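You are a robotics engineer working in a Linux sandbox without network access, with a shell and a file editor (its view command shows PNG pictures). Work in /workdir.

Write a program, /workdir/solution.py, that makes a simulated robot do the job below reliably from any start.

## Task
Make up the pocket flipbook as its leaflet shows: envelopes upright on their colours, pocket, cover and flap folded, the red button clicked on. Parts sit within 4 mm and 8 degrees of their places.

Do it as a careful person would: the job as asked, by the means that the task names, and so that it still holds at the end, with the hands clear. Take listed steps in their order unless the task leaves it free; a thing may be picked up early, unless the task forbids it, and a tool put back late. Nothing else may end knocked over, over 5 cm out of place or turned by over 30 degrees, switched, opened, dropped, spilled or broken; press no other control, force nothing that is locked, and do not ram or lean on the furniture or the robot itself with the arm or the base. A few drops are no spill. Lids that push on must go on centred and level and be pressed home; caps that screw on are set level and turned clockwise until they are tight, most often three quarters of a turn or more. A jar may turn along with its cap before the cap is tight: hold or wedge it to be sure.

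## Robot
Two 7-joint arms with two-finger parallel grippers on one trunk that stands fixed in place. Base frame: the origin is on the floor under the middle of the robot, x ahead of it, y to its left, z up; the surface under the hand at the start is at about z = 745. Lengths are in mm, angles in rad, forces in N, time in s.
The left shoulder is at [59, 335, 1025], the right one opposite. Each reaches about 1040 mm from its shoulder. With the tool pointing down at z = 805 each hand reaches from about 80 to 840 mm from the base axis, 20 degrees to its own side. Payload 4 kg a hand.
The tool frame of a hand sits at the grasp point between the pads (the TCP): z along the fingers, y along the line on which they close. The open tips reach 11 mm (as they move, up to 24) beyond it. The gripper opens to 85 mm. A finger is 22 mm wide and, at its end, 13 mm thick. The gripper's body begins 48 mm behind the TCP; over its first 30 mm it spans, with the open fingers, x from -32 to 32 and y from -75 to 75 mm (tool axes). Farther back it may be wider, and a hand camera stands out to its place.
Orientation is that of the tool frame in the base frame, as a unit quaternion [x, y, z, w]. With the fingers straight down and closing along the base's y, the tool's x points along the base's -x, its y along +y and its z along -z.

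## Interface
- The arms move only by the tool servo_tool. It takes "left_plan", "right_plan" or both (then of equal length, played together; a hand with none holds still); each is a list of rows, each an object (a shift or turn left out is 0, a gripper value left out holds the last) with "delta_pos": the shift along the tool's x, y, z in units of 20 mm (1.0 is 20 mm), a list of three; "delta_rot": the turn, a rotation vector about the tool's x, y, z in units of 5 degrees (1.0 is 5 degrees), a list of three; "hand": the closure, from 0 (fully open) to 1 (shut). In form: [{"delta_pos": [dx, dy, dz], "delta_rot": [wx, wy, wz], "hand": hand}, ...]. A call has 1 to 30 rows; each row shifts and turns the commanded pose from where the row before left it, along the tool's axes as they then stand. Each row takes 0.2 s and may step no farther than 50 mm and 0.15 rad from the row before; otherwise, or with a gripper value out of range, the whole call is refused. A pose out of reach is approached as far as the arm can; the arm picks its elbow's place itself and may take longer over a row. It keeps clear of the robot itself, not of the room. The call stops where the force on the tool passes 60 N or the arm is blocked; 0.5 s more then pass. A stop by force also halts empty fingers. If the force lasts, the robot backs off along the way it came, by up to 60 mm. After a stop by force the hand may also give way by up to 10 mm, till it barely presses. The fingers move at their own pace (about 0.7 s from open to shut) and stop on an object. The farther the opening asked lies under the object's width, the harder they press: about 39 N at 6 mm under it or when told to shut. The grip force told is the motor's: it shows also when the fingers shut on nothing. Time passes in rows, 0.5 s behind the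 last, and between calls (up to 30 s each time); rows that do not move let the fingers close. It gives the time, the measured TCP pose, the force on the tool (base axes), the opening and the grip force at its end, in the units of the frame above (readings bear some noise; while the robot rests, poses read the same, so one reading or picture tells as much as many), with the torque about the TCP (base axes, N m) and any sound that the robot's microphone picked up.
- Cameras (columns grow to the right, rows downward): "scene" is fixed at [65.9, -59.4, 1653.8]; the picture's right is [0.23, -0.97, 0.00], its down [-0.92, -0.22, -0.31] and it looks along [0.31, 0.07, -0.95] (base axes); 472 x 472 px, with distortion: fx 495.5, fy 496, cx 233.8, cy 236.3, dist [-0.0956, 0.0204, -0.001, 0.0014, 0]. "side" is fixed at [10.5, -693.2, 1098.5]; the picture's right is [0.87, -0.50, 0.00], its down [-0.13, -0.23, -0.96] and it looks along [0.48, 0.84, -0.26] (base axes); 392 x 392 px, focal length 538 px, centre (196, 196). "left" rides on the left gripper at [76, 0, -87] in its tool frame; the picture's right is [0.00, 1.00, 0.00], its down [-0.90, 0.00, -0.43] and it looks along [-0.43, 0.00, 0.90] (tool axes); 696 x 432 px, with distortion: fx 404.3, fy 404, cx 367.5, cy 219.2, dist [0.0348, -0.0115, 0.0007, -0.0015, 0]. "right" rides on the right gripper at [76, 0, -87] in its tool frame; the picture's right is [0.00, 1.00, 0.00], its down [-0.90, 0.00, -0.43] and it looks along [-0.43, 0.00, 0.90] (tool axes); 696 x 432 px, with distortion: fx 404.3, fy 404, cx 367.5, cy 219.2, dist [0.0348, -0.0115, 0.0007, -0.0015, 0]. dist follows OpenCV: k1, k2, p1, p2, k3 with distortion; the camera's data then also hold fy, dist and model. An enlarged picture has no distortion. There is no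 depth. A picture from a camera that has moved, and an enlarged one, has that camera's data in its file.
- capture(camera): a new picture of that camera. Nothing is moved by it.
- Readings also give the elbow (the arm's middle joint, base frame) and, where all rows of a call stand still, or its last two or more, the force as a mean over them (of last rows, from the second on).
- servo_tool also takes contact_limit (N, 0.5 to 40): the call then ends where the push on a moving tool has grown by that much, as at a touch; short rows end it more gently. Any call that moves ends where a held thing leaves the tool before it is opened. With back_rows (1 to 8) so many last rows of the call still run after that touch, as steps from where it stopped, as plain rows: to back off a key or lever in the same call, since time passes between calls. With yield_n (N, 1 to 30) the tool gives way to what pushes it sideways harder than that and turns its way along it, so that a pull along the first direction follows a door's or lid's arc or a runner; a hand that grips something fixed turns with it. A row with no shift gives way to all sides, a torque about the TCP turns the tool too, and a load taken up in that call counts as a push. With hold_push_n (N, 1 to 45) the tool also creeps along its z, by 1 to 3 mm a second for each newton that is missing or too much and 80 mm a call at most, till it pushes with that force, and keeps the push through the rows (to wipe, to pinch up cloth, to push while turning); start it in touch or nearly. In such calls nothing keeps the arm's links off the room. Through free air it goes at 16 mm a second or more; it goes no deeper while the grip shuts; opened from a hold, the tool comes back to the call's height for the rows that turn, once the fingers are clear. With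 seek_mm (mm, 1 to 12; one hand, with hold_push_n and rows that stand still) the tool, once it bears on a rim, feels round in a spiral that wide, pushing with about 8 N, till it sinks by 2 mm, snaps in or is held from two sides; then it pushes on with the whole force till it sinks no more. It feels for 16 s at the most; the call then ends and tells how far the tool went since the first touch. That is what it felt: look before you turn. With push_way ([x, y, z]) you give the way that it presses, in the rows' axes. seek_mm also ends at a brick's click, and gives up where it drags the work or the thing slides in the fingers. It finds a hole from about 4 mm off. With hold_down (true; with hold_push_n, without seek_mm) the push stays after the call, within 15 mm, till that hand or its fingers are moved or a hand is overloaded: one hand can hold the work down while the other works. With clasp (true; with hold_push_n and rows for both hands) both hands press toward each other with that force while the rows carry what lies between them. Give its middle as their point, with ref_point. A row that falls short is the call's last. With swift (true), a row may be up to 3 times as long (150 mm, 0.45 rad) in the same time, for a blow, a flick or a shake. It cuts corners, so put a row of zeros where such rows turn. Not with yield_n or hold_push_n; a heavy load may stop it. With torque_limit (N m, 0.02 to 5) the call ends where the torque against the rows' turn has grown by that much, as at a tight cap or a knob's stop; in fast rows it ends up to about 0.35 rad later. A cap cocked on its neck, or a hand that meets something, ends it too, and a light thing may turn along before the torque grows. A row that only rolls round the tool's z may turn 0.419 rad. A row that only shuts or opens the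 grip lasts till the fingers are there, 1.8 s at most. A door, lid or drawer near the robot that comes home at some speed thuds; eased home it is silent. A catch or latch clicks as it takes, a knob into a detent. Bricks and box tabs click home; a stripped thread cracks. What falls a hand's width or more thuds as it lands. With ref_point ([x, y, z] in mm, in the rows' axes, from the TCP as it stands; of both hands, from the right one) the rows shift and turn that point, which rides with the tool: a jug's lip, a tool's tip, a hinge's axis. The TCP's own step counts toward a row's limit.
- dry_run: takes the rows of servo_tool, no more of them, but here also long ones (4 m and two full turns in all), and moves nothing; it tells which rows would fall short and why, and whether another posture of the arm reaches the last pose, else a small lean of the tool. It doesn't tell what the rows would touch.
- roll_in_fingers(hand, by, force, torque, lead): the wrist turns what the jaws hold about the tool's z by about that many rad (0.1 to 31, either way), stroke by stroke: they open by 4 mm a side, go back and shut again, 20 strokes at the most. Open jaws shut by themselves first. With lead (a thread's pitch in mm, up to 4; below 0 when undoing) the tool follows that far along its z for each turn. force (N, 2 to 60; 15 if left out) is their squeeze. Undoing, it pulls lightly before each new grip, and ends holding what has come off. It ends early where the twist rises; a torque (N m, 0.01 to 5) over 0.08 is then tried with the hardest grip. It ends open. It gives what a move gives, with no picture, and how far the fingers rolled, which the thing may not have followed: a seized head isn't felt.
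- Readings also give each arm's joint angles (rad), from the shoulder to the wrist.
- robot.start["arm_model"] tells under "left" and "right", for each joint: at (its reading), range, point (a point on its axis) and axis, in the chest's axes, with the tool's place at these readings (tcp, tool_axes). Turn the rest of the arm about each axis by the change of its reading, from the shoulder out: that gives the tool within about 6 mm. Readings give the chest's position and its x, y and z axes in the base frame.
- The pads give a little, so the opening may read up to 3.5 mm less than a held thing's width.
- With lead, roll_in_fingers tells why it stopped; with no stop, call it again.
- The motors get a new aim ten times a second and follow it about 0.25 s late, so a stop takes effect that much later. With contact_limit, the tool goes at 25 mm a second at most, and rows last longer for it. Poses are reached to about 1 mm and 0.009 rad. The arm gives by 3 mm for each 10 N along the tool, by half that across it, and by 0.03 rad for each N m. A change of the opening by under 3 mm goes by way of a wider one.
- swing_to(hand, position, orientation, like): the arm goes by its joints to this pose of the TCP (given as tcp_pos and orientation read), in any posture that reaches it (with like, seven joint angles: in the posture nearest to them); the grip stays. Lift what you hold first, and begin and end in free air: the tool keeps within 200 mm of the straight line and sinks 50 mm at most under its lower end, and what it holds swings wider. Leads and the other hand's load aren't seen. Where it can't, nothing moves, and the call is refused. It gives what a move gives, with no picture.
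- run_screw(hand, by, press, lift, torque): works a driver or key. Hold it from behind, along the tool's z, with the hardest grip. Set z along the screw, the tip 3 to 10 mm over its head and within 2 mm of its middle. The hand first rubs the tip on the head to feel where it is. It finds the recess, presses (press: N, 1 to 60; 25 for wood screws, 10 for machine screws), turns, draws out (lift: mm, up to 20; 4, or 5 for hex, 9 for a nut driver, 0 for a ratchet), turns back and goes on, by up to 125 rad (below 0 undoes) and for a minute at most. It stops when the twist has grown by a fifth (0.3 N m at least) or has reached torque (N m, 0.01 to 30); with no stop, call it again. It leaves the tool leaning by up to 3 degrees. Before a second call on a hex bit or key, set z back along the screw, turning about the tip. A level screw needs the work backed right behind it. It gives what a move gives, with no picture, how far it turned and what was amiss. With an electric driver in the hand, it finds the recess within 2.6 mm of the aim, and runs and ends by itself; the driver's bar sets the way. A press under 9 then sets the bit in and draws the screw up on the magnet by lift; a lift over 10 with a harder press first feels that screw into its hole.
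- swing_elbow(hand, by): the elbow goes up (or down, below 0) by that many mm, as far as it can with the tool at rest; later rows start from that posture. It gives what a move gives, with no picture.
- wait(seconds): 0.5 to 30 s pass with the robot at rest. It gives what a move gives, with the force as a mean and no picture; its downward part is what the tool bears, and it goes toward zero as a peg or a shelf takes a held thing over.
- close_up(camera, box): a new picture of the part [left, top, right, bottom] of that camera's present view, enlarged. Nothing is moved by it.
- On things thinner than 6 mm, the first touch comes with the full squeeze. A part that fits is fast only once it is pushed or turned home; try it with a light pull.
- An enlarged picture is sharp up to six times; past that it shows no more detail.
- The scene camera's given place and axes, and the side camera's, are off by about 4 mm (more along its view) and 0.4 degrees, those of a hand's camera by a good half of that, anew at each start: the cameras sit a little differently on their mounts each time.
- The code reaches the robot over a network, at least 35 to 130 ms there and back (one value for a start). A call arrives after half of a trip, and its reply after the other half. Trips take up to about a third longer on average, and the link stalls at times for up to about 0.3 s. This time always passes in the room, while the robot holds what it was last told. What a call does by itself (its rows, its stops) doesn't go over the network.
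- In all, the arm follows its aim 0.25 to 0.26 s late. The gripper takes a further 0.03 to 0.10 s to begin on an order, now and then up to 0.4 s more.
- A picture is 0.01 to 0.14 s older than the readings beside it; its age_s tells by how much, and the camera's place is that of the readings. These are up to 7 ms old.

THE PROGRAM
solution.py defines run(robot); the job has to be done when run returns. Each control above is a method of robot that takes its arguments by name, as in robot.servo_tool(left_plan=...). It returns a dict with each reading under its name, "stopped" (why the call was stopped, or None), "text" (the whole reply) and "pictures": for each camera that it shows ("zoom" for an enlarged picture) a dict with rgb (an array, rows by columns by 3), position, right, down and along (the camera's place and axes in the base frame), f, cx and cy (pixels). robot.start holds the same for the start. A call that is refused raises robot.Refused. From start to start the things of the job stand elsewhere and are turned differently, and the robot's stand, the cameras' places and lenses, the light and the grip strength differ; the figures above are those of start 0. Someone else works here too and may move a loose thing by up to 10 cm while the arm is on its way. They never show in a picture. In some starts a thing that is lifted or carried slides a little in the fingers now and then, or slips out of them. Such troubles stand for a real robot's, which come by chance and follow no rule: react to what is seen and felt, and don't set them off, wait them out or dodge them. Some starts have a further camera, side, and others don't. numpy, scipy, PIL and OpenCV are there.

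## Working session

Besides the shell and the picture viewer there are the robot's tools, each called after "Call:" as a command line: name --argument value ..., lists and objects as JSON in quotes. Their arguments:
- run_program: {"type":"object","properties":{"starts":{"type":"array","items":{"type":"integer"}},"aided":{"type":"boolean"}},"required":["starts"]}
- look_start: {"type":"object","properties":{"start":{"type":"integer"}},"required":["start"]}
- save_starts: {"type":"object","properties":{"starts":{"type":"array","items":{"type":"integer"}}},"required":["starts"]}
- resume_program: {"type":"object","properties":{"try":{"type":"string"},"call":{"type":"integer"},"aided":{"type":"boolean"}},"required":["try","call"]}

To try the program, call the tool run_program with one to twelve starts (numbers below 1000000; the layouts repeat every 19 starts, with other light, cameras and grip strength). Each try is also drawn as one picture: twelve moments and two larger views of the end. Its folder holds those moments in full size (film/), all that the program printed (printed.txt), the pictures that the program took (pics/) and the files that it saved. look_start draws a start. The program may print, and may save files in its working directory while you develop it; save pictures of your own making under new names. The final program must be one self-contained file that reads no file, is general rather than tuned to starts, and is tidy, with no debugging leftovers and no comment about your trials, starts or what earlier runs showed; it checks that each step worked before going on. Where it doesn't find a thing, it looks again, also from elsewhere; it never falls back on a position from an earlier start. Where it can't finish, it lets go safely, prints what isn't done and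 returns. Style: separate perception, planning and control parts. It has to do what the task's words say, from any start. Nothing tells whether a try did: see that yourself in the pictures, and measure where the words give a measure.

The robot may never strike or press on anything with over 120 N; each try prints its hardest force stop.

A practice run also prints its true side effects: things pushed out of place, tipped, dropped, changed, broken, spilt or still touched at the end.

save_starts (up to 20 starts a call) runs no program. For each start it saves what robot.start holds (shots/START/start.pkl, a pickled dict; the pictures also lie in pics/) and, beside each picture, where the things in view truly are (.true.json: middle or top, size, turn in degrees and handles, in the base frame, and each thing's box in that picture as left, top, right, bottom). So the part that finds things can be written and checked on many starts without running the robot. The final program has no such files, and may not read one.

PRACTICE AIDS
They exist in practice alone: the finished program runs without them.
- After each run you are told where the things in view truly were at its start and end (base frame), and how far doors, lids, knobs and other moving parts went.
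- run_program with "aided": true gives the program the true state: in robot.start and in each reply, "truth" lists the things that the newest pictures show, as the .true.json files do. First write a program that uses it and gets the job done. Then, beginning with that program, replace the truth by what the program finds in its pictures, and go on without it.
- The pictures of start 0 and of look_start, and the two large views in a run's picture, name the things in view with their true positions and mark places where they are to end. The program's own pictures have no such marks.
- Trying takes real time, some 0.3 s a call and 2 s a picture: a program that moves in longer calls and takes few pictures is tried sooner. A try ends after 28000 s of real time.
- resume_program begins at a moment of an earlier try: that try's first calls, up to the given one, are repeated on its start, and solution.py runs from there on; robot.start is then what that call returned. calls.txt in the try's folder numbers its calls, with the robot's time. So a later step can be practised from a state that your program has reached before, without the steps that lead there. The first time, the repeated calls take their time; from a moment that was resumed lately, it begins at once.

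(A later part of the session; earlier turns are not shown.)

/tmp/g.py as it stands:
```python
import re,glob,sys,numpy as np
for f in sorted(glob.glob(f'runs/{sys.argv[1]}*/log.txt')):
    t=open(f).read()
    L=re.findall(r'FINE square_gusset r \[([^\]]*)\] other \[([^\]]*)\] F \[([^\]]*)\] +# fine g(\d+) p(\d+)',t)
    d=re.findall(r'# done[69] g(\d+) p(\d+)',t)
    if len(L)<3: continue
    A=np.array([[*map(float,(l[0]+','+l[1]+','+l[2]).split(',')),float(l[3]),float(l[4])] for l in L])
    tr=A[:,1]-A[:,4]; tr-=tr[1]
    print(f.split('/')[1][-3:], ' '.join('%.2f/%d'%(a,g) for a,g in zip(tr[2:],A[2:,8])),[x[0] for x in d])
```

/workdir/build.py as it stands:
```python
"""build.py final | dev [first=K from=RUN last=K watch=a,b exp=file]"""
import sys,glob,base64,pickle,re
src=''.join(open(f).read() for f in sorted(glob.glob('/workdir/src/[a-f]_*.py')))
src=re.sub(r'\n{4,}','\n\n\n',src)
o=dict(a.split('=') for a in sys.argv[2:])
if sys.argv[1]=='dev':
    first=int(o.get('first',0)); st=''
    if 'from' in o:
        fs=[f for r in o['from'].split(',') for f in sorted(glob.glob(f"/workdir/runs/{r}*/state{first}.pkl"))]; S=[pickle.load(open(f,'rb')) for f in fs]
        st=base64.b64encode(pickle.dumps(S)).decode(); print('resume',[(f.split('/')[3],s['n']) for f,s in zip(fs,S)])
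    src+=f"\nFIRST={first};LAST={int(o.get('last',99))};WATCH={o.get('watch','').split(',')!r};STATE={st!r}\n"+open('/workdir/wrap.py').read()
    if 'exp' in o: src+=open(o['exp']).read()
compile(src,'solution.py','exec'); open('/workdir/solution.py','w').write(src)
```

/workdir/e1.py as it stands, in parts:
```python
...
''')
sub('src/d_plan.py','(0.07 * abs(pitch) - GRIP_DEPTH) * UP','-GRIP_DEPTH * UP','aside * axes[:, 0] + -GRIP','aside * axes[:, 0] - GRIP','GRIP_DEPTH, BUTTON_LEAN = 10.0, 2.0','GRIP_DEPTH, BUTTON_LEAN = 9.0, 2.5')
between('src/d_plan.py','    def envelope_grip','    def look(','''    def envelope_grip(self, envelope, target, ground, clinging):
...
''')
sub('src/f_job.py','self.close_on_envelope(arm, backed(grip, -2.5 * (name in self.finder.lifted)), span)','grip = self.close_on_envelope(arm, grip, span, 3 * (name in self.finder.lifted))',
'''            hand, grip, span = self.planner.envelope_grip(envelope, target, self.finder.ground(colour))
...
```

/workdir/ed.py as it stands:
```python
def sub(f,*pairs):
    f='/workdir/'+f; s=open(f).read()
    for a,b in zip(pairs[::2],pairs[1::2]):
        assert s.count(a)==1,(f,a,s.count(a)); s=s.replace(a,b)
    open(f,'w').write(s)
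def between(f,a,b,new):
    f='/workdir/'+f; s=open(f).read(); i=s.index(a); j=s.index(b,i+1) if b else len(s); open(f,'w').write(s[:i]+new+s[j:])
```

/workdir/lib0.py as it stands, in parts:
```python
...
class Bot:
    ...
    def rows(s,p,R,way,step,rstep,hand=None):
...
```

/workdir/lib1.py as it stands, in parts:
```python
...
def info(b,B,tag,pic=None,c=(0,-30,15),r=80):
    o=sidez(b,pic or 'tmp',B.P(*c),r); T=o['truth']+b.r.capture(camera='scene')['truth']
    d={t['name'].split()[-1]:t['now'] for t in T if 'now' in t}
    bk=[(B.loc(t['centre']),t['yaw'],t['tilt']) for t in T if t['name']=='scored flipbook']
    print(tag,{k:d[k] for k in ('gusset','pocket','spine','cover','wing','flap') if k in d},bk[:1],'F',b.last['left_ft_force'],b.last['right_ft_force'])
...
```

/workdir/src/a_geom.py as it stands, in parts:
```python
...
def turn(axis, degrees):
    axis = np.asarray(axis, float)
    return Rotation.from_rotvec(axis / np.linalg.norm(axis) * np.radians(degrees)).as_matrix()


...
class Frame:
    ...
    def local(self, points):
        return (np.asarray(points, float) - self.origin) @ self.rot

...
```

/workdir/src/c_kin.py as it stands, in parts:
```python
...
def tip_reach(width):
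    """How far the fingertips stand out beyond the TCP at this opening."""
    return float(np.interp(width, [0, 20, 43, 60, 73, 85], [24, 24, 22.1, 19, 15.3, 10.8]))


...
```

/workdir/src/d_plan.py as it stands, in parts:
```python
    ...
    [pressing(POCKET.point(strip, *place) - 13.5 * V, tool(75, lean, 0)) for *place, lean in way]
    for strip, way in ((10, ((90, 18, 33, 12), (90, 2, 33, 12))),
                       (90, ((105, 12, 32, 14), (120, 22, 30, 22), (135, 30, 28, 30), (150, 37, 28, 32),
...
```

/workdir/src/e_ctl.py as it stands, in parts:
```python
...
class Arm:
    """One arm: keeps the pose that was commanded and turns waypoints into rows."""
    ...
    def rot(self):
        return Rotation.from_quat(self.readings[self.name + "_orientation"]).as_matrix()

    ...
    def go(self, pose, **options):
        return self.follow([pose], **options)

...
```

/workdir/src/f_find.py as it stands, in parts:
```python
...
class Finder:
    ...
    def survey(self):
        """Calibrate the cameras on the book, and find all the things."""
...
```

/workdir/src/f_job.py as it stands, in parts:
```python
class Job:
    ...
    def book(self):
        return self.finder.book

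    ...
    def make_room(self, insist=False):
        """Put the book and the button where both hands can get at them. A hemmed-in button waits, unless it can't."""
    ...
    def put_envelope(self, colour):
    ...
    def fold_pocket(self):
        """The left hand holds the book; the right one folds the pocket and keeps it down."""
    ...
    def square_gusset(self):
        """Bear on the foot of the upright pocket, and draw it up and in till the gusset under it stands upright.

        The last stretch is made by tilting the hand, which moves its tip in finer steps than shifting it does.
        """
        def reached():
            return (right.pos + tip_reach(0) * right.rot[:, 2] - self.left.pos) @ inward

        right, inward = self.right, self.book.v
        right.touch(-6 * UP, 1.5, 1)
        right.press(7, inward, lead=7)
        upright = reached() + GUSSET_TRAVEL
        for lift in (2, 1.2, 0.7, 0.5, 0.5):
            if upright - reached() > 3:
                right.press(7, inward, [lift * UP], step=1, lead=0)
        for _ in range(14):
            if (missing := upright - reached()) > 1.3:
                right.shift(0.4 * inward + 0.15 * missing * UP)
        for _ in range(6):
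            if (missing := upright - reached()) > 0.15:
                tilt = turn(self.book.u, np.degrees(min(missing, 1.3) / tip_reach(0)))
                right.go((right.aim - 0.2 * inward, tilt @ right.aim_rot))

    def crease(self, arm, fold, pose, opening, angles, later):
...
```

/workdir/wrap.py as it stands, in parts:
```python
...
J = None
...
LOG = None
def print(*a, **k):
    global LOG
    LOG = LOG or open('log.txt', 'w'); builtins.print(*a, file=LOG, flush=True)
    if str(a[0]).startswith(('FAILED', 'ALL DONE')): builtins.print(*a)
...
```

Call:
run_program --starts '[20,22,23,25,27,29,31,32,34,35]' --aided true

```text
start 20: the program ran to its end; ended at 570 s after 302 calls; force stops 0; side effects: none; picture: runs/113_start20/film.png
truly, at the start (base frame, mm): scored flipbook middle [380.0, -39.0, 755.0], turned -78.0 degrees; hook-backed envelope middle [354.0, 173.0, 759.0], turned -82.0 degrees; hook-backed envelope middle [367.0, -174.0, 759.0], turned -81.0 degrees; hook-backed envelope middle [452.0, -160.0, 759.0], turned -81.0 degrees; hook-backed envelope middle [269.0, 162.0, 759.0], turned -82.0 degrees; closure button middle [488.0, -29.0, 751.0], turned -103.0 degrees; tall fir half middle [531.0, 310.0, 797.0], turned -90.0 degrees; pocket flipbook leaflet middle [643.0, 15.0, 878.0], turned -89.0 degrees; window wall middle [469.0, 330.0, 780.0], turned -90.0 degrees; snowy roof middle [372.0, 298.0, 775.0], turned -90.0 degrees; gable wall middle [531.0, 394.0, 806.0], turned -90.0 degrees; scored flipbook cover middle [362.0, 52.0, 751.0], turned to 6.9 degrees (shut 90.0, open 0.0); envelope rest middle [409.0, -167.0, 751.0], turned 9.0 degrees; envelope rest middle [312.0, 168.0, 751.0], turned 8.0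 degrees; short fir half middle [469.0, 414.0, 785.0], turned -90.0 degrees; scored flipbook closure flap middle [395.0, -108.0, 752.0], turned to 22.0 degrees (shut 90.0, open 0.0)
truly, at the end (base frame, mm): scored flipbook middle [381.0, -29.0, 755.0], turned -85.0 degrees; hook-backed envelope middle [413.0, -26.0, 753.0], turned 95.0 degrees; hook-backed envelope middle [352.0, -30.0, 753.0], turned 94.0 degrees; hook-backed envelope middle [412.0, -26.0, 748.0], turned -86.0 degrees; hook-backed envelope middle [349.0, -31.0, 748.0], turned -85.0 degrees; closure button middle [382.0, -48.0, 764.0], turned -143.0 degrees; short fir half middle [469.0, 414.0, 785.0], turned -90.0 degrees; door wall middle [469.0, 498.0, 796.0], turned -90.0 degrees; snowy roof middle [372.0, 298.0, 775.0], turned -90.0 degrees; village base middle [300.0, 530.0, 754.0], turned -90.0 degrees; window wall middle [469.0, 330.0, 780.0], turned -90.0 degrees; gable wall middle [531.0, 394.0, 806.0], turned -90.0 degrees; battery tea light middle [270.0, 305.0, 763.0], turned -90.0 degrees; window wall middle [531.0, 478.0, 790.0], turned -90.0 degrees; tall fir half middle [531.0, 310.0, 797.0], turned -90.0 degrees; card holder middle [500.0, 530.0, 752.0], turned -90.0 degrees
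truly, parts that move: scored flipbook cover turns from 90 (shut) to 0 (open) degrees: 6.9 at the start, 2.9 to 94.8 on the way, 86.1 at the end; scored flipbook closure flap turns from 90 (shut) to 0 (open) degrees: 22 at the start, -0.2 to 94.9 on the way, 92.8 at the end; scored flipbook spine turns from 90 (shut) to 0 (open) degrees: -0 at the start, -3.1 to 99.9 on the way, 93.6 at the end; scored flipbook gusset turns from 90 (shut) to 0 (open) degrees: -0 at the start, -0 to 102.2 on the way, 98.7 at the end; scored flipbook wing turns from 90 (shut) to 0 (open) degrees: -0 at the start, -1.9 to 103.2 on the way, 86.2 at the end; scored flipbook pocket turns from 90 (shut) to 0 (open) degrees: 20 at the start, 8.5 to 93.2 on the way, 80.1 at the end
ALL DONE 302 569.5

start 22: the program ran to its end; ended at 709 s after 353 calls; force stops 0; side effects: none; picture: runs/113_start22/film.png
truly, at the start (base frame, mm): scored flipbook middle [452.0, -33.0, 755.0], turned -86.0 degrees; hook-backed envelope middle [480.0, 137.0, 759.0], turned -80.0 degrees; hook-backed envelope middle [407.0, -232.0, 759.0], turned -90.0 degrees; hook-backed envelope middle [493.0, -233.0, 759.0], turned -90.0 degrees; hook-backed envelope middle [395.0, 122.0, 759.0], turned -80.0 degrees; closure button middle [461.0, -135.0, 751.0], turned -157.0 degrees; scored flipbook cover middle [446.0, 60.0, 751.0], turned to 6.9 degrees (shut 90.0, open 0.0); envelope rest middle [438.0, 130.0, 751.0], turned 10.0 degrees; snowy roof middle [472.0, 248.0, 775.0], turned -90.0 degrees; window wall middle [569.0, 280.0, 780.0], turned -90.0 degrees; tall fir half middle [631.0, 260.0, 797.0], turned -90.0 degrees; pocket flipbook leaflet middle [668.0, -84.0, 878.0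], turned -90.0 degrees; scored flipbook spine middle [449.0, 14.0, 746.0], turned to -0.0 degrees (shut 90.0, open 0.0); envelope rest middle [450.0, -233.0, 751.0], turned 0.0 degrees; scored flipbook closure flap middle [458.0, -103.0, 752.0], turned to 22.0 degrees (shut 90.0, open 0.0); gable wall middle [631.0, 344.0, 806.0], turned -90.0 degrees
truly, at the end (base frame, mm): scored flipbook middle [470.0, -63.0, 755.0], turned -85.0 degrees; hook-backed envelope middle [501.0, -59.0, 753.0], turned 95.0 degrees; hook-backed envelope middle [441.0, -64.0, 753.0], turned 95.0 degrees; hook-backed envelope middle [500.0, -61.0, 748.0], turned -85.0 degrees; hook-backed envelope middle [440.0, -65.0, 748.0], turned -85.0 degrees; closure button middle [472.0, -82.0, 764.0], turned -17.0 degrees; village base middle [400.0, 480.0, 754.0], turned -90.0 degrees; battery tea light middle [370.0, 255.0, 763.0], turned -90.0 degrees; door wall middle [569.0, 448.0, 796.0], turned -90.0 degrees; snowy roof middle [472.0, 248.0, 775.0], turned -90.0 degrees; short fir half middle [569.0, 364.0, 785.0], turned -90.0 degrees; window wall middle [569.0, 532.0, 790.0], turned -90.0 degrees; envelope rest middle [450.0, -233.0, 751.0], turned 0.0 degrees; window wall middle [569.0, 280.0, 780.0], turned -90.0 degrees; window wall middle [631.0, 428.0, 790.0], turned -90.0 degrees; gable wall middle [631.0, 344.0, 806.0], turned -90.0 degrees
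truly, parts that move: scored flipbook cover turns from 90 (shut) to 0 (open) degrees: 6.9 at the start, 2.8 to 95.3 on the way, 81.4 at the end; scored flipbook spine turns from 90 (shut) to 0 (open) degrees: -0 at the start, -3.1 to 99.9 on the way, 98.2 at the end; scored flipbook closure flap turns from 90 (shut) to 0 (open) degrees: 22 at the start, -0.2 to 96.4 on the way, 93.5 at the end; scored flipbook wing turns from 90 (shut) to 0 (open) degrees: -0 at the start, -5 to 98.2 on the way, 85.5 at the end; scored flipbook pocket turns from 90 (shut) to 0 (open) degrees: 20 at the start, 9.3 to 94.5 on the way, 78.4 at the end; scored flipbook gusset turns from 90 (shut) to 0 (open) degrees: -0 at the start, -0 to 106.1 on the way, 100.3 at the end
ALL DONE 353 708.1

start 23: the program ran to its end; ended at 589 s after 318 calls; force stops 0; side effects: none; picture: runs/113_start23/film.png
truly, at the start (base frame, mm): scored flipbook middle [521.0, -45.0, 755.0], turned -111.0 degrees; hook-backed envelope middle [748.0, 43.0, 759.0], turned -132.0 degrees; hook-backed envelope middle [397.0, -134.0, 759.0], turned -134.0 degrees; hook-backed envelope middle [459.0, -194.0, 759.0], turned -134.0 degrees; hook-backed envelope middle [684.0, 101.0, 759.0], turned -132.0 degrees; closure button middle [407.0, -9.0, 751.0], turned 132.0 degrees; envelope rest middle [428.0, -164.0, 751.0], turned -44.0 degrees; scored flipbook closure flap middle [496.0, -111.0, 752.0], turned to 22.0 degrees (shut 90.0, open 0.0); scored flipbook wing middle [504.0, -91.0, 746.0], turned to -0.0 degrees (shut 90.0, open 0.0); pocket flipbook leaflet middle [744.0, -286.0, 878.0], turned -134.0 degrees; scored flipbook cover middle [554.0, 42.0, 751.0], turned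 to 6.9 degrees (shut 90.0, open 0.0); battery tea light middle [689.0, 237.0, 763.0], turned -135.0 degrees; scored flipbook pocket middle [443.0, -28.0, 751.0], turned to 20.0 degrees (shut 90.0, open 0.0); scored flipbook spine middle [538.0, -1.0, 746.0], turned to -0.0 degrees (shut 90.0, open 0.0); scored flipbook gusset middle [462.0, -23.0, 746.0], turned to -0.0 degrees (shut 90.0, open 0.0); snowy roof middle [757.0, 160.0, 775.0], turned -135.0 degrees
truly, at the end (base frame, mm): scored flipbook middle [520.0, -51.0, 755.0], turned -111.0 degrees; hook-backed envelope middle [549.0, -59.0, 753.0], turned 69.0 degrees; hook-backed envelope middle [493.0, -38.0, 753.0], turned 68.0 degrees; hook-backed envelope middle [550.0, -62.0, 748.0], turned -111.0 degrees; hook-backed envelope middle [491.0, -39.0, 748.0], turned -111.0 degrees; closure button middle [513.0, -69.0, 764.0], turned 96.0 degrees; envelope rest middle [428.0, -164.0, 751.0], turned -44.0 degrees
truly, parts that move: scored flipbook closure flap turns from 90 (shut) to 0 (open) degrees: 22 at the start, 0 to 88.8 on the way, 84.5 at the end; scored flipbook wing turns from 90 (shut) to 0 (open) degrees: -0 at the start, -2.1 to 108.8 on the way, 94.5 at the end; scored flipbook cover turns from 90 (shut) to 0 (open) degrees: 6.9 at the start, 2.8 to 98.6 on the way, 97.6 at the end; scored flipbook pocket turns from 90 (shut) to 0 (open) degrees: 20 at the start, 8.3 to 94.3 on the way, 82.3 at the end; scored flipbook spine turns from 90 (shut) to 0 (open) degrees: -0 at the start, -3.1 to 99.8 on the way, 82 at the end; scored flipbook gusset turns from 90 (shut) to 0 (open) degrees: -0 at the start, -0 to 99.5 on the way, 96.4 at the end
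ALL DONE 318 588.5

start 25: the program ran to its end; ended at 579 s after 323 calls; force stops 0; side effects: none; picture: runs/113_start25/film.png
truly, at the start (base frame, mm): scored flipbook middle [456.0, 78.0, 755.0], turned -67.0 degrees; hook-backed envelope middle [435.0, 290.0, 759.0], turned -93.0 degrees; hook-backed envelope middle [393.0, -70.0, 759.0], turned -85.0 degrees; hook-backed envelope middle [478.0, -63.0, 759.0], turned -85.0 degrees; hook-backed envelope middle [349.0, 294.0, 759.0], turned -93.0 degrees; closure button middle [369.0, -136.0, 751.0], turned 19.0 degrees; snowy roof middle [422.0, 398.0, 775.0], turned -90.0 degrees; envelope rest middle [392.0, 292.0, 751.0], turned -3.0 degrees; window wall middle [519.0, 430.0, 780.0], turned -90.0 degrees; envelope rest middle [435.0, -66.0, 751.0], turned 5.0 degrees; scored flipbook pocket middle [388.0, 37.0, 751.0], turned to 20.0 degrees (shut 90.0, open 0.0); tall fir half middle [581.0, 410.0, 797.0], turned -90.0 degrees; scored flipbook cover middle [420.0, 164.0, 751.0], turned to 6.9 degrees (shut 90.0, open 0.0); scored flipbook gusset middle [399.0, 54.0, 746.0], turned to -0.0 degrees (shut 90.0, open 0.0); scored flipbook closure flap middle [483.0, 13.0, 752.0], turned to 22.0 degrees (shut 90.0, open 0.0); scored flipbook wing middle [475.0, 33.0, 746.0], turned to -0.0 degrees (shut 90.0, open 0.0)
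truly, at the end (base frame, mm): scored flipbook middle [456.0, 76.0, 755.0], turned -67.0 degrees; hook-backed envelope middle [486.0, 90.0, 753.0], turned 113.0 degrees; hook-backed envelope middle [427.0, 65.0, 753.0], turned 113.0 degrees; hook-backed envelope middle [485.0, 88.0, 748.0], turned -67.0 degrees; hook-backed envelope middle [428.0, 65.0, 748.0], turned -67.0 degrees; closure button middle [464.0, 58.0, 764.0], turned 12.0 degrees; snowy roof middle [422.0, 398.0, 775.0], turned -90.0 degrees; battery tea light middle [320.0, 405.0, 763.0], turned -90.0 degrees; window wall middle [519.0, 430.0, 780.0], turned -90.0 degrees; envelope rest middle [392.0, 292.0, 751.0], turned -3.0 degrees; short fir half middle [519.0, 514.0, 785.0], turned -90.0 degrees; village base middle [350.0, 630.0, 754.0], turned -90.0 degrees; gable wall middle [581.0, 494.0, 806.0], turned -90.0 degrees; door wall middle [519.0, 598.0, 796.0], turned -90.0 degrees; tall fir half middle [581.0, 410.0, 797.0], turned -90.0 degrees; window wall middle [581.0, 578.0, 790.0], turned -90.0 degrees
truly, parts that move: scored flipbook pocket turns from 90 (shut) to 0 (open) degrees: 20 at the start, 7.8 to 94 on the way, 71.1 at the end; scored flipbook cover turns from 90 (shut) to 0 (open) degrees: 6.9 at the start, 2.9 to 99.8 on the way, 89.7 at the end; scored flipbook gusset turns from 90 (shut) to 0 (open) degrees: -0 at the start, -0 to 114.6 on the way, 107.4 at the end; scored flipbook closure flap turns from 90 (shut) to 0 (open) degrees: 22 at the start, -0.2 to 92.9 on the way, 90.9 at the end; scored flipbook wing turns from 90 (shut) to 0 (open) degrees: -0 at the start, -2.2 to 105.8 on the way, 88.2 at the end; scored flipbook spine turns from 90 (shut) to 0 (open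) degrees: -0 at the start, -3.2 to 99.7 on the way, 89.9 at the end
ALL DONE 323 578.5

start 27: the program ran to its end; ended at 691 s after 363 calls; force stops 0; side effects: none; picture: runs/113_start27/film.png
truly, at the start (base frame, mm): scored flipbook middle [342.0, -61.0, 755.0], turned -105.0 degrees; hook-backed envelope middle [364.0, 118.0, 759.0], turned -103.0 degrees; hook-backed envelope middle [304.0, -246.0, 759.0], turned -89.0 degrees; hook-backed envelope middle [390.0, -245.0, 759.0], turned -89.0 degrees; hook-backed envelope middle [280.0, 137.0, 759.0], turned -103.0 degrees; closure button middle [303.0, -178.0, 751.0], turned -86.0 degrees; tall fir half middle [531.0, 260.0, 797.0], turned -90.0 degrees; window wall middle [469.0, 280.0, 780.0], turned -90.0 degrees; pocket flipbook leaflet middle [636.0, -38.0, 878.0], turned -86.0 degrees; gable wall middle [531.0, 344.0, 806.0], turned -90.0 degrees; snowy roof middle [372.0, 248.0, 775.0], turned -90.0 degrees; envelope rest middle [347.0, -246.0, 751.0], turned 1.0 degrees; short fir half middle [469.0, 364.0, 785.0], turned -90.0 degrees; scored flipbook cover middle [366.0, 29.0, 751.0], turned to 6.9 degrees (shut 90.0, open 0.0); envelope rest middle [322.0, 128.0, 751.0], turned -13.0 degrees; scored flipbook closure flap middle [325.0, -129.0, 752.0], turned to 22.0 degrees (shut 90.0, open 0.0)
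truly, at the end (base frame, mm): scored flipbook middle [379.0, -57.0, 755.0], turned -99.0 degrees; hook-backed envelope middle [410.0, -58.0, 753.0], turned 81.0 degrees; hook-backed envelope middle [350.0, -49.0, 753.0], turned 81.0 degrees; hook-backed envelope middle [410.0, -62.0, 748.0], turned -99.0 degrees; hook-backed envelope middle [349.0, -52.0, 748.0], turned -99.0 degrees; closure button middle [376.0, -76.0, 764.0], turned -48.0 degrees; door wall middle [469.0, 448.0, 796.0], turned -90.0 degrees; village base middle [300.0, 480.0, 754.0], turned -90.0 degrees; short fir half middle [469.0, 364.0, 785.0], turned -90.0 degrees; window wall middle [469.0, 532.0, 790.0], turned -90.0 degrees; window wall middle [531.0, 428.0, 790.0], turned -90.0 degrees; gable wall middle [531.0, 344.0, 806.0], turned -90.0 degrees; snowy roof middle [372.0, 248.0, 775.0], turned -90.0 degrees; window wall middle [469.0, 280.0, 780.0], turned -90.0 degrees; gable wall middle [531.0, 512.0, 796.0], turned -90.0 degrees; card holder middle [500.0, 480.0, 752.0], turned -90.0 degrees
truly, parts that move: scored flipbook cover turns from 90 (shut) to 0 (open) degrees: 6.9 at the start, 2.9 to 96.9 on the way, 94.6 at the end; scored flipbook closure flap turns from 90 (shut) to 0 (open) degrees: 22 at the start, -0.2 to 92.5 on the way, 90.1 at the end; scored flipbook spine turns from 90 (shut) to 0 (open) degrees: -0 at the start, -3.2 to 99.9 on the way, 85 at the end; scored flipbook gusset turns from 90 (shut) to 0 (open) degrees: -0 at the start, -0 to 84 on the way, 78.6 at the end; scored flipbook wing turns from 90 (shut) to 0 (open) degrees: -0 at the start, -1.4 to 109 on the way, 88.9 at the end; scored flipbook pocket turns from 90 (shut) to 0 (open) degrees: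 20 at the start, 18.9 to 101.5 on the way, 100 at the end
ALL DONE 363 690.2

start 29: the program ran to its end; ended at 586 s after 326 calls; force stops 0; side effects: none; picture: runs/113_start29/film.png
truly, at the start (base frame, mm): scored flipbook middle [428.0, 43.0, 755.0], turned -67.0 degrees; hook-backed envelope middle [527.0, 235.0, 759.0], turned -103.0 degrees; hook-backed envelope middle [409.0, -123.0, 759.0], turned -86.0 degrees; hook-backed envelope middle [495.0, -117.0, 759.0], turned -86.0 degrees; hook-backed envelope middle [443.0, 255.0, 759.0], turned -103.0 degrees; closure button middle [338.0, -78.0, 751.0], turned -162.0 degrees; envelope rest middle [452.0, -120.0, 751.0], turned 4.0 degrees; scored flipbook closure flap middle [455.0, -22.0, 752.0], turned to 22.0 degrees (shut 90.0, open 0.0); scored flipbook wing middle [447.0, -2.0, 746.0], turned to -0.0 degrees (shut 90.0, open 0.0); scored flipbook pocket middle [360.0, 3.0, 751.0], turned to 20.0 degrees (shut 90.0, open 0.0); scored flipbook cover middle [393.0, 129.0, 751.0], turned to 6.9 degrees (shut 90.0, open 0.0); envelope rest middle [485.0, 245.0, 751.0], turned -13.0 degrees; snowy roof middle [472.0, 348.0, 775.0], turned -90.0 degrees; scored flipbook gusset middle [371.0, 19.0, 746.0], turned to -0.0 degrees (shut 90.0, open 0.0); scored flipbook spine middle [410.0, 87.0, 746.0], turned to -0.0 degrees (shut 90.0, open 0.0); battery tea light middle [370.0, 355.0, 763.0], turned -90.0 degrees
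truly, at the end (base frame, mm): scored flipbook middle [430.0, 38.0, 755.0], turned -67.0 degrees; hook-backed envelope middle [458.0, 52.0, 753.0], turned 113.0 degrees; hook-backed envelope middle [400.0, 29.0, 753.0], turned 112.0 degrees; hook-backed envelope middle [459.0, 50.0, 748.0], turned -67.0 degrees; hook-backed envelope middle [403.0, 26.0, 748.0], turned -67.0 degrees; closure button middle [437.0, 20.0, 764.0], turned -156.0 degrees; battery tea light middle [370.0, 355.0, 763.0], turned -90.0 degrees; snowy roof middle [472.0, 348.0, 775.0], turned -90.0 degrees; village base middle [400.0, 580.0, 754.0], turned -90.0 degrees; short fir half middle [569.0, 464.0, 785.0], turned -90.0 degrees; window wall middle [569.0, 380.0, 780.0], turned -90.0 degrees; door wall middle [569.0, 548.0, 796.0], turned -90.0 degrees; envelope rest middle [485.0, 245.0, 751.0], turned -13.0 degrees; gable wall middle [631.0, 444.0, 806.0], turned -90.0 degrees; tall fir half middle [631.0, 360.0, 797.0], turned -90.0 degrees; card holder middle [600.0, 580.0, 752.0], turned -90.0 degrees
truly, parts that move: scored flipbook closure flap turns from 90 (shut) to 0 (open) degrees: 22 at the start, -0.1 to 96.9 on the way, 94.9 at the end; scored flipbook wing turns from 90 (shut) to 0 (open) degrees: -0 at the start, -2 to 105 on the way, 84.1 at the end; scored flipbook pocket turns from 90 (shut) to 0 (open) degrees: 20 at the start, 9.2 to 93.9 on the way, 74 at the end; scored flipbook cover turns from 90 (shut) to 0 (open) degrees: 6.9 at the start, 2.9 to 100 on the way, 96.2 at the end; scored flipbook gusset turns from 90 (shut) to 0 (open) degrees: -0 at the start, -0 to 112.2 on the way, 104.6 at the end; scored flipbook spine turns from 90 (shut) to 0 (open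) degrees: -0 at the start, -3.2 to 100 on the way, 83.4 at the end
ALL DONE 326 585.3

start 31: the program ran to its end; ended at 585 s after 310 calls; force stops 0; side effects: none; picture: runs/113_start31/film.png
truly, at the start (base frame, mm): scored flipbook middle [481.0, -29.0, 755.0], turned -109.0 degrees; hook-backed envelope middle [483.0, 156.0, 759.0], turned -87.0 degrees; hook-backed envelope middle [430.0, -257.0, 759.0], turned -76.0 degrees; hook-backed envelope middle [514.0, -235.0, 759.0], turned -76.0 degrees; hook-backed envelope middle [397.0, 151.0, 759.0], turned -87.0 degrees; closure button middle [338.0, 53.0, 751.0], turned -123.0 degrees; snowy roof middle [472.0, 248.0, 775.0], turned -90.0 degrees; window wall middle [569.0, 280.0, 780.0], turned -90.0 degrees; tall fir half middle [631.0, 260.0, 797.0], turned -90.0 degrees; envelope rest middle [440.0, 153.0, 751.0], turned 3.0 degrees; gable wall middle [631.0, 344.0, 806.0], turned -90.0 degrees; scored flipbook cover middle [511.0, 59.0, 751.0], turned to 6.9 degrees (shut 90.0, open 0.0); short fir half middle [569.0, 364.0, 785.0], turned -90.0 degrees; battery tea light middle [370.0, 255.0, 763.0], turned -90.0 degrees; scored flipbook spine middle [497.0, 16.0, 746.0], turned to -0.0 degrees (shut 90.0, open 0.0); scored flipbook gusset middle [422.0, -9.0, 746.0], turned to -0.0 degrees (shut 90.0, open 0.0)
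truly, at the end (base frame, mm): scored flipbook middle [480.0, -33.0, 755.0], turned -109.0 degrees; hook-backed envelope middle [509.0, -40.0, 753.0], turned 71.0 degrees; hook-backed envelope middle [451.0, -20.0, 753.0], turned 71.0 degrees; hook-backed envelope middle [510.0, -42.0, 748.0], turned -109.0 degrees; hook-backed envelope middle [451.0, -22.0, 748.0], turned -109.0 degrees; closure button middle [474.0, -51.0, 764.0], turned 128.0 degrees; village base middle [400.0, 480.0, 754.0], turned -90.0 degrees; battery tea light middle [370.0, 255.0, 763.0], turned -90.0 degrees; door wall middle [569.0, 448.0, 796.0], turned -90.0 degrees; snowy roof middle [472.0, 248.0, 775.0], turned -90.0 degrees; short fir half middle [569.0, 364.0, 785.0], turned -90.0 degrees; window wall middle [569.0, 532.0, 790.0], turned -90.0 degrees; envelope rest middle [472.0, -246.0, 751.0], turned 14.0 degrees; window wall middle [569.0, 280.0, 780.0], turned -90.0 degrees; window wall middle [631.0, 428.0, 790.0], turned -90.0 degrees; gable wall middle [631.0, 344.0, 806.0], turned -90.0 degrees
truly, parts that move: scored flipbook cover turns from 90 (shut) to 0 (open) degrees: 6.9 at the start, 2.9 to 98.5 on the way, 91.7 at the end; scored flipbook spine turns from 90 (shut) to 0 (open) degrees: -0 at the start, -3.2 to 99.8 on the way, 87.9 at the end; scored flipbook gusset turns from 90 (shut) to 0 (open) degrees: -0 at the start, -0 to 94 on the way, 91.8 at the end; scored flipbook closure flap turns from 90 (shut) to 0 (open) degrees: 22 at the start, -0.1 to 90.9 on the way, 89.1 at the end; scored flipbook wing turns from 90 (shut) to 0 (open) degrees: -0 at the start, -2.2 to 107.3 on the way, 89.9 at the end; scored flipbook pocket turns from 90 (shut) to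 0 (open) degrees: 20 at the start, 11.2 to 95.9 on the way, 87 at the end
ALL DONE 310 584.3

start 32: the program ran to its end; ended at 660 s after 332 calls; force stops 0; side effects: none; picture: runs/113_start32/film.png
truly, at the start (base frame, mm): scored flipbook middle [381.0, -88.0, 755.0], turned -74.0 degrees; hook-backed envelope middle [397.0, 87.0, 759.0], turned -91.0 degrees; hook-backed envelope middle [323.0, -283.0, 759.0], turned -106.0 degrees; hook-backed envelope middle [405.0, -306.0, 759.0], turned -106.0 degrees; hook-backed envelope middle [311.0, 88.0, 759.0], turned -91.0 degrees; closure button middle [279.0, -41.0, 751.0], turned -109.0 degrees; tall fir half middle [531.0, 210.0, 797.0], turned -90.0 degrees; window wall middle [469.0, 230.0, 780.0], turned -90.0 degrees; envelope rest middle [364.0, -294.0, 751.0], turned -16.0 degrees; snowy roof middle [372.0, 198.0, 775.0], turned -90.0 degrees; envelope rest middle [354.0, 87.0, 751.0], turned -1.0 degrees; gable wall middle [531.0, 294.0, 806.0], turned -90.0 degrees; scored flipbook closure flap middle [401.0, -156.0, 752.0], turned to 22.0 degrees (shut 90.0, open 0.0); scored flipbook cover middle [355.0, 1.0, 751.0], turned to 6.9 degrees (shut 90.0, open 0.0); pocket flipbook leaflet middle [626.0, -107.0, 878.0], turned -87.0 degrees; short fir half middle [469.0, 314.0, 785.0], turned -90.0 degrees
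truly, at the end (base frame, mm): scored flipbook middle [414.0, -105.0, 755.0], turned -93.0 degrees; hook-backed envelope middle [446.0, -104.0, 753.0], turned 87.0 degrees; hook-backed envelope middle [385.0, -101.0, 753.0], turned 88.0 degrees; hook-backed envelope middle [448.0, -106.0, 748.0], turned -93.0 degrees; hook-backed envelope middle [385.0, -103.0, 748.0], turned -93.0 degrees; closure button middle [413.0, -124.0, 764.0], turned 84.0 degrees; village base middle [300.0, 430.0, 754.0], turned -90.0 degrees; door wall middle [469.0, 398.0, 796.0], turned -90.0 degrees; window wall middle [469.0, 482.0, 790.0], turned -90.0 degrees; short fir half middle [469.0, 314.0, 785.0], turned -90.0 degrees; envelope rest middle [364.0, -294.0, 751.0], turned -16.0 degrees; gable wall middle [531.0, 462.0, 796.0], turned -90.0 degrees; window wall middle [531.0, 378.0, 790.0], turned -90.0 degrees; card holder middle [500.0, 430.0, 752.0], turned -90.0 degrees; gable wall middle [531.0, 294.0, 806.0], turned -90.0 degrees; tall fir half middle [531.0, 546.0, 796.0], turned -90.0 degrees
truly, parts that move: scored flipbook closure flap turns from 90 (shut) to 0 (open) degrees: 22 at the start, -0.3 to 91 on the way, 89.1 at the end; scored flipbook cover turns from 90 (shut) to 0 (open) degrees: 6.9 at the start, 2.8 to 94.9 on the way, 92.3 at the end; scored flipbook spine turns from 90 (shut) to 0 (open) degrees: -0 at the start, -3.2 to 99.9 on the way, 87.4 at the end; scored flipbook gusset turns from 90 (shut) to 0 (open) degrees: -0 at the start, -0 to 96.3 on the way, 92.6 at the end; scored flipbook wing turns from 90 (shut) to 0 (open) degrees: -0 at the start, -1.8 to 104.8 on the way, 89.9 at the end; scored flipbook pocket turns from 90 (shut) to 0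 (open) degrees: 20 at the start, 11.8 to 94.6 on the way, 86.1 at the end
ALL DONE 332 659.7

start 34: the program ran to its end; ended at 642 s after 347 calls; force stops 0; side effects: none; picture: runs/113_start34/film.png
truly, at the start (base frame, mm): scored flipbook middle [430.0, -76.0, 755.0], turned -97.0 degrees; hook-backed envelope middle [520.0, 108.0, 759.0], turned -87.0 degrees; hook-backed envelope middle [309.0, -249.0, 759.0], turned -97.0 degrees; hook-backed envelope middle [394.0, -259.0, 759.0], turned -97.0 degrees; hook-backed envelope middle [434.0, 103.0, 759.0], turned -87.0 degrees; closure button middle [529.0, -309.0, 751.0], turned 77.0 degrees; tall fir half middle [581.0, 210.0, 797.0], turned -90.0 degrees; window wall middle [519.0, 230.0, 780.0], turned -90.0 degrees; snowy roof middle [422.0, 198.0, 775.0], turned -90.0 degrees; gable wall middle [581.0, 294.0, 806.0], turned -90.0 degrees; envelope rest middle [477.0, 105.0, 751.0], turned 3.0 degrees; short fir half middle [519.0, 314.0, 785.0], turned -90.0 degrees; scored flipbook cover middle [442.0, 16.0, 751.0], turned to 6.9 degrees (shut 90.0, open 0.0); pocket flipbook leaflet middle [670.0, -72.0, 878.0], turned -91.0 degrees; scored flipbook spine middle [436.0, -29.0, 746.0], turned to -0.0 degrees (shut 90.0, open 0.0); window wall middle [581.0, 378.0, 790.0], turned -90.0 degrees
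truly, at the end (base frame, mm): scored flipbook middle [432.0, -86.0, 755.0], turned -98.0 degrees; hook-backed envelope middle [463.0, -88.0, 753.0], turned 82.0 degrees; hook-backed envelope middle [402.0, -80.0, 753.0], turned 82.0 degrees; hook-backed envelope middle [463.0, -90.0, 748.0], turned -97.0 degrees; hook-backed envelope middle [403.0, -81.0, 748.0], turned -97.0 degrees; closure button middle [429.0, -104.0, 764.0], turned 159.0 degrees; village base middle [350.0, 430.0, 754.0], turned -90.0 degrees; door wall middle [519.0, 398.0, 796.0], turned -90.0 degrees; window wall middle [519.0, 482.0, 790.0], turned -90.0 degrees; envelope rest middle [352.0, -254.0, 751.0], turned -7.0 degrees; short fir half middle [519.0, 314.0, 785.0], turned -90.0 degrees; gable wall middle [581.0, 462.0, 796.0], turned -90.0 degrees; window wall middle [581.0, 378.0, 790.0], turned -90.0 degrees; card holder middle [550.0, 430.0, 752.0], turned -90.0 degrees; battery tea light middle [320.0, 205.0, 763.0], turned -90.0 degrees; snowy roof middle [422.0, 198.0, 775.0], turned -90.0 degrees
truly, parts that move: scored flipbook cover turns from 90 (shut) to 0 (open) degrees: 6.9 at the start, 2.9 to 98.3 on the way, 93.4 at the end; scored flipbook spine turns from 90 (shut) to 0 (open) degrees: -0 at the start, -3.2 to 99.9 on the way, 86.3 at the end; scored flipbook closure flap turns from 90 (shut) to 0 (open) degrees: 22 at the start, -0.2 to 95.1 on the way, 93.1 at the end; scored flipbook wing turns from 90 (shut) to 0 (open) degrees: -0 at the start, -1.8 to 106.2 on the way, 85.9 at the end; scored flipbook gusset turns from 90 (shut) to 0 (open) degrees: -0 at the start, -0 to 97.5 on the way, 93.8 at the end; scored flipbook pocket turns from 90 (shut) to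 0 (open) degrees: 20 at the start, 12.1 to 96.7 on the way, 84.9 at the end
ALL DONE 347 641.7

start 35: the program ran to its end; ended at 587 s after 327 calls; force stops 0; side effects: none; picture: runs/113_start35/film.png
truly, at the start (base frame, mm): scored flipbook middle [429.0, -41.0, 755.0], turned -100.0 degrees; hook-backed envelope middle [398.0, 151.0, 759.0], turned -88.0 degrees; hook-backed envelope middle [331.0, -211.0, 759.0], turned -110.0 degrees; hook-backed envelope middle [412.0, -240.0, 759.0], turned -110.0 degrees; hook-backed envelope middle [312.0, 148.0, 759.0], turned -88.0 degrees; closure button middle [368.0, -125.0, 751.0], turned 73.0 degrees; window wall middle [519.0, 280.0, 780.0], turned -90.0 degrees; tall fir half middle [581.0, 260.0, 797.0], turned -90.0 degrees; pocket flipbook leaflet middle [629.0, -63.0, 878.0], turned -86.0 degrees; snowy roof middle [422.0, 248.0, 775.0], turned -90.0 degrees; gable wall middle [581.0, 344.0, 806.0], turned -90.0 degrees; envelope rest middle [371.0, -226.0, 751.0], turned -20.0 degrees; scored flipbook closure flap middle [417.0, -110.0, 752.0], turned to 22.0 degrees (shut 90.0, open 0.0); short fir half middle [519.0, 364.0, 785.0], turned -90.0 degrees; scored flipbook wing middle [420.0, -89.0, 746.0], turned to -0.0 degrees (shut 90.0, open 0.0); envelope rest middle [355.0, 150.0, 751.0], turned 2.0 degrees
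truly, at the end (base frame, mm): scored flipbook middle [428.0, -44.0, 755.0], turned -99.0 degrees; hook-backed envelope middle [459.0, -45.0, 753.0], turned 81.0 degrees; hook-backed envelope middle [398.0, -37.0, 753.0], turned 81.0 degrees; hook-backed envelope middle [460.0, -48.0, 748.0], turned -99.0 degrees; hook-backed envelope middle [398.0, -39.0, 748.0], turned -99.0 degrees; closure button middle [425.0, -62.0, 764.0], turned 3.0 degrees; village base middle [350.0, 480.0, 754.0], turned -90.0 degrees; door wall middle [519.0, 448.0, 796.0], turned -90.0 degrees; short fir half middle [519.0, 364.0, 785.0], turned -90.0 degrees; battery tea light middle [320.0, 255.0, 763.0], turned -90.0 degrees; snowy roof middle [422.0, 248.0, 775.0], turned -90.0 degrees; window wall middle [519.0, 280.0, 780.0], turned -90.0 degrees; window wall middle [581.0, 428.0, 790.0], turned -90.0 degrees; envelope rest middle [371.0, -226.0, 751.0], turned -20.0 degrees; gable wall middle [581.0, 344.0, 806.0], turned -90.0 degrees; gable wall middle [581.0, 512.0, 796.0], turned -90.0 degrees
truly, parts that move: scored flipbook closure flap turns from 90 (shut) to 0 (open) degrees: 22 at the start, -0.2 to 96.5 on the way, 94.4 at the end; scored flipbook wing turns from 90 (shut) to 0 (open) degrees: -0 at the start, -1.9 to 99.3 on the way, 84.6 at the end; scored flipbook spine turns from 90 (shut) to 0 (open) degrees: -0 at the start, -3.2 to 99.9 on the way, 88.3 at the end; scored flipbook cover turns from 90 (shut) to 0 (open) degrees: 6.9 at the start, 2.8 to 97 on the way, 91.4 at the end; scored flipbook gusset turns from 90 (shut) to 0 (open) degrees: -0 at the start, -0 to 111 on the way, 107 at the end; scored flipbook pocket turns from 90 (shut) to 0 (open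) degrees: 20 at the start, 1.1 to 95.9 on the way, 71.5 at the end
ALL DONE 327 587.1
```

```bash
cd /workdir && python /tmp/g.py 113 | sed 's#/0##g'; for f in runs/113*/log.txt; do echo "$(echo $f | cut -d/ -f2) $(grep -E "OFFSET|feel_for_pin<click_button l (touch|press)" $f | sed 's/ *[0-9]* feel_for_pin<click_button l //; s/touch True//; s/ F .*//; s/  */ /g' | tr '\n' '|')"; done; grep FINE runs/113_start35/log.txt | cut -c22-120;  grep FINE runs/113_start25/log.txt | cut -c22-120
```

```text
t20 0.03/15 1.07/44 1.98 2.50 2.91 4.19/93 ['97', '99']
t22 0.19/22 0.77/40 1.71 2.52 3.33 4.69/94 ['98', '100']
t23 0.13/16 1.71/53 2.25 2.63 3.29 4.60/95 ['96', '96']
t25 0.33/20 1.29/46 2.33 3.85 4.90/96 ['105', '108']
t27 0.65/31 2.16/61 3.24 4.06/84 ['83', '79']
t29 -0.16/22 0.77/49 2.37 3.73 4.32/95 ['102', '105']
t31 -0.16/15 0.80/43 1.59 2.07 2.70 3.14 4.22/92 ['92', '92']
t32 0.69/24 1.87/54 2.37 2.81 3.27 4.35/92 ['91', '93']
t34 0.17/14 1.28/47 1.85 2.74 3.06 4.59/91 ['93', '94']
t35 0.16/17 1.15/49 2.66 3.10 4.03/90 4.97/101 ['104', '107']
113_start20  OFFSET [-1. 1.9 0. ]|
113_start22  OFFSET [0.4 2.2 0. ]|
113_start23  OFFSET [-0.3 -2.2 0. ]|
113_start25  OFFSET [-1. 2. 0.]|
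113_start27  OFFSET [-2.1 -0.5 0. ]|
113_start29  OFFSET [ 1.2 -1.9 0. ]|
113_start31  OFFSET [-1.7 1.4 0. ]|
113_start32  OFFSET [-2. 0.9 0. ]|
113_start34  OFFSET [-1.5 1.6 0. ]|
113_start35  OFFSET [ 2.1 -0.8 0. ]|
r [23.93, -81.85, 2.33] other [-7.52, 35.2] F [-0.1, 0.7, 1.3]    # fine g10 p77 s0 c4 w0 f22 [ 0.4
r [24.13, -75.75, 2.51] other [-7.01, 36.4] F [-0.1, -6.1, 1.7]    # fine g10 p96 s0 c4 w0 f22 [1.3
r [24.33, -75.27, 3.02] other [-6.96, 36.72] F [0.5, -5.1, -0.6]    # fine g17 p88 s0 c4 w0 f22 [1.
r [24.47, -74.17, 4.91] other [-6.88, 36.83] F [0.6, -4.6, 0.9]    # fine g49 p56 s0 c4 w0 f22 [1.3
r [24.41, -72.66, 5.91] other [-6.88, 36.83] F [1.3, -4.0, 0.7]    # fine g0 p0
r [24.48, -72.22, 6.01] other [-6.88, 36.83] F [1.3, -4.5, 0.4]    # fine g0 p0
r [24.4, -71.29, 5.73] other [-6.88, 36.83] F [1.0, -5.3, 0.2]    # fine g90 p13 s0 c4 w0 f22 [1.3 
r [23.64, -70.35, 6.24] other [-6.88, 36.83] F [1.6, -4.1, 0.5]    # fine g101 p1 s0 c4 w0 f22 [1.3
r [23.68, -83.24, 2.42] other [-7.38, 34.8] F [0.1, -0.0, -0.2]    # fine g10 p75 s0 c4 w0 f22 [ 1.
r [23.78, -77.36, 2.31] other [-7.28, 34.76] F [1.1, -7.1, 1.6]    # fine g12 p94 s0 c4 w0 f22 [ 1.
r [23.66, -76.88, 2.91] other [-7.11, 34.91] F [-0.6, -5.5, -1.0]    # fine g20 p85 s0 c4 w0 f22 [ 
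r [23.77, -75.83, 4.51] other [-7.08, 35.0] F [0.6, -6.2, 0.6]    # fine g46 p59 s0 c4 w0 f22 [ 1.6
r [23.77, -74.79, 5.71] other [-7.08, 35.0] F [1.0, -5.2, 0.7]    # fine g0 p0
r [23.61, -73.27, 6.21] other [-7.08, 35.0] F [0.9, -4.1, 2.0]    # fine g0 p0
r [23.83, -72.22, 5.82] other [-7.08, 35.0] F [0.8, -4.8, 1.6]    # fine g96 p8 s0 c4 w0 f22 [ 1.6 
```

```bash
cd /workdir && cat > /tmp/e.py <<'E'
from ed import sub
sub('src/f_job.py','''            if (missing := upright - reached()) > 0.15:
                tilt = turn(self.book.u, np.degrees(min(missing, 1.3) / tip_reach(0)))
                right.go((right.aim - 0.2 * inward, tilt @ right.aim_rot))
''','''            if (missing := upright - reached()) > 0.3:
                tilt = turn(self.book.u, np.degrees(min(missing, 1.3) / tip_reach(0)))
                right.go((right.aim - 0.45 * inward, tilt @ right.aim_rot))
''')
sub('src/d_plan.py','''((10, ((90, 18, 33, 12), (90, 2, 33, 12))),''','''((10, ((90, 18, 33, 12), (120, 20, 33, 12), (140, 24, 33, 12), (90, 18, 33, 12), (90, 2, 33, 12))),''')
E
python /tmp/e.py 2>&1 || PYTHONPATH=.:$PYTHONPATH python /tmp/e.py
cat > exp_s.py <<'E'

import sys
_play = Arm.play
def play(self, rows, **k):
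    r = _play(self, rows, **k); f = sys._getframe(1); names = []
    while f: names.append(f.f_code.co_name); f = f.f_back
    if 'square_gusset' in names:
        o = J.left; tip = self.pos + 24 * self.rot[:, 2]
        builtins.print('  FINE square_gusset r', np.round(J.book.local(tip), 2).tolist(), 'other', np.round(J.book.local(o.pos)[:2], 2).tolist(), 'F', np.round(self.force @ J.book.rot, 1).tolist(), end=' ', file=LOG)
        if np.any(rows[0].get('delta_rot', 0)) and np.linalg.norm(rows[0]['delta_rot']) > 0.03 or len(rows) > 6: info('fine', r=60)
        else: builtins.print('   # fine g0 p0', file=LOG)
    elif 'sweep_pocket' in names and 'lift_pocket' not in names: info('sweep', r=60)
    return r
Arm.play = play
def experiment(J):
    J.finder.survey(); J.make_room(); J.put_envelope('cream'); J.fold_pocket(); info('done6')
E
python build.py dev exp=exp_s.py
```

```text
(no output)
```

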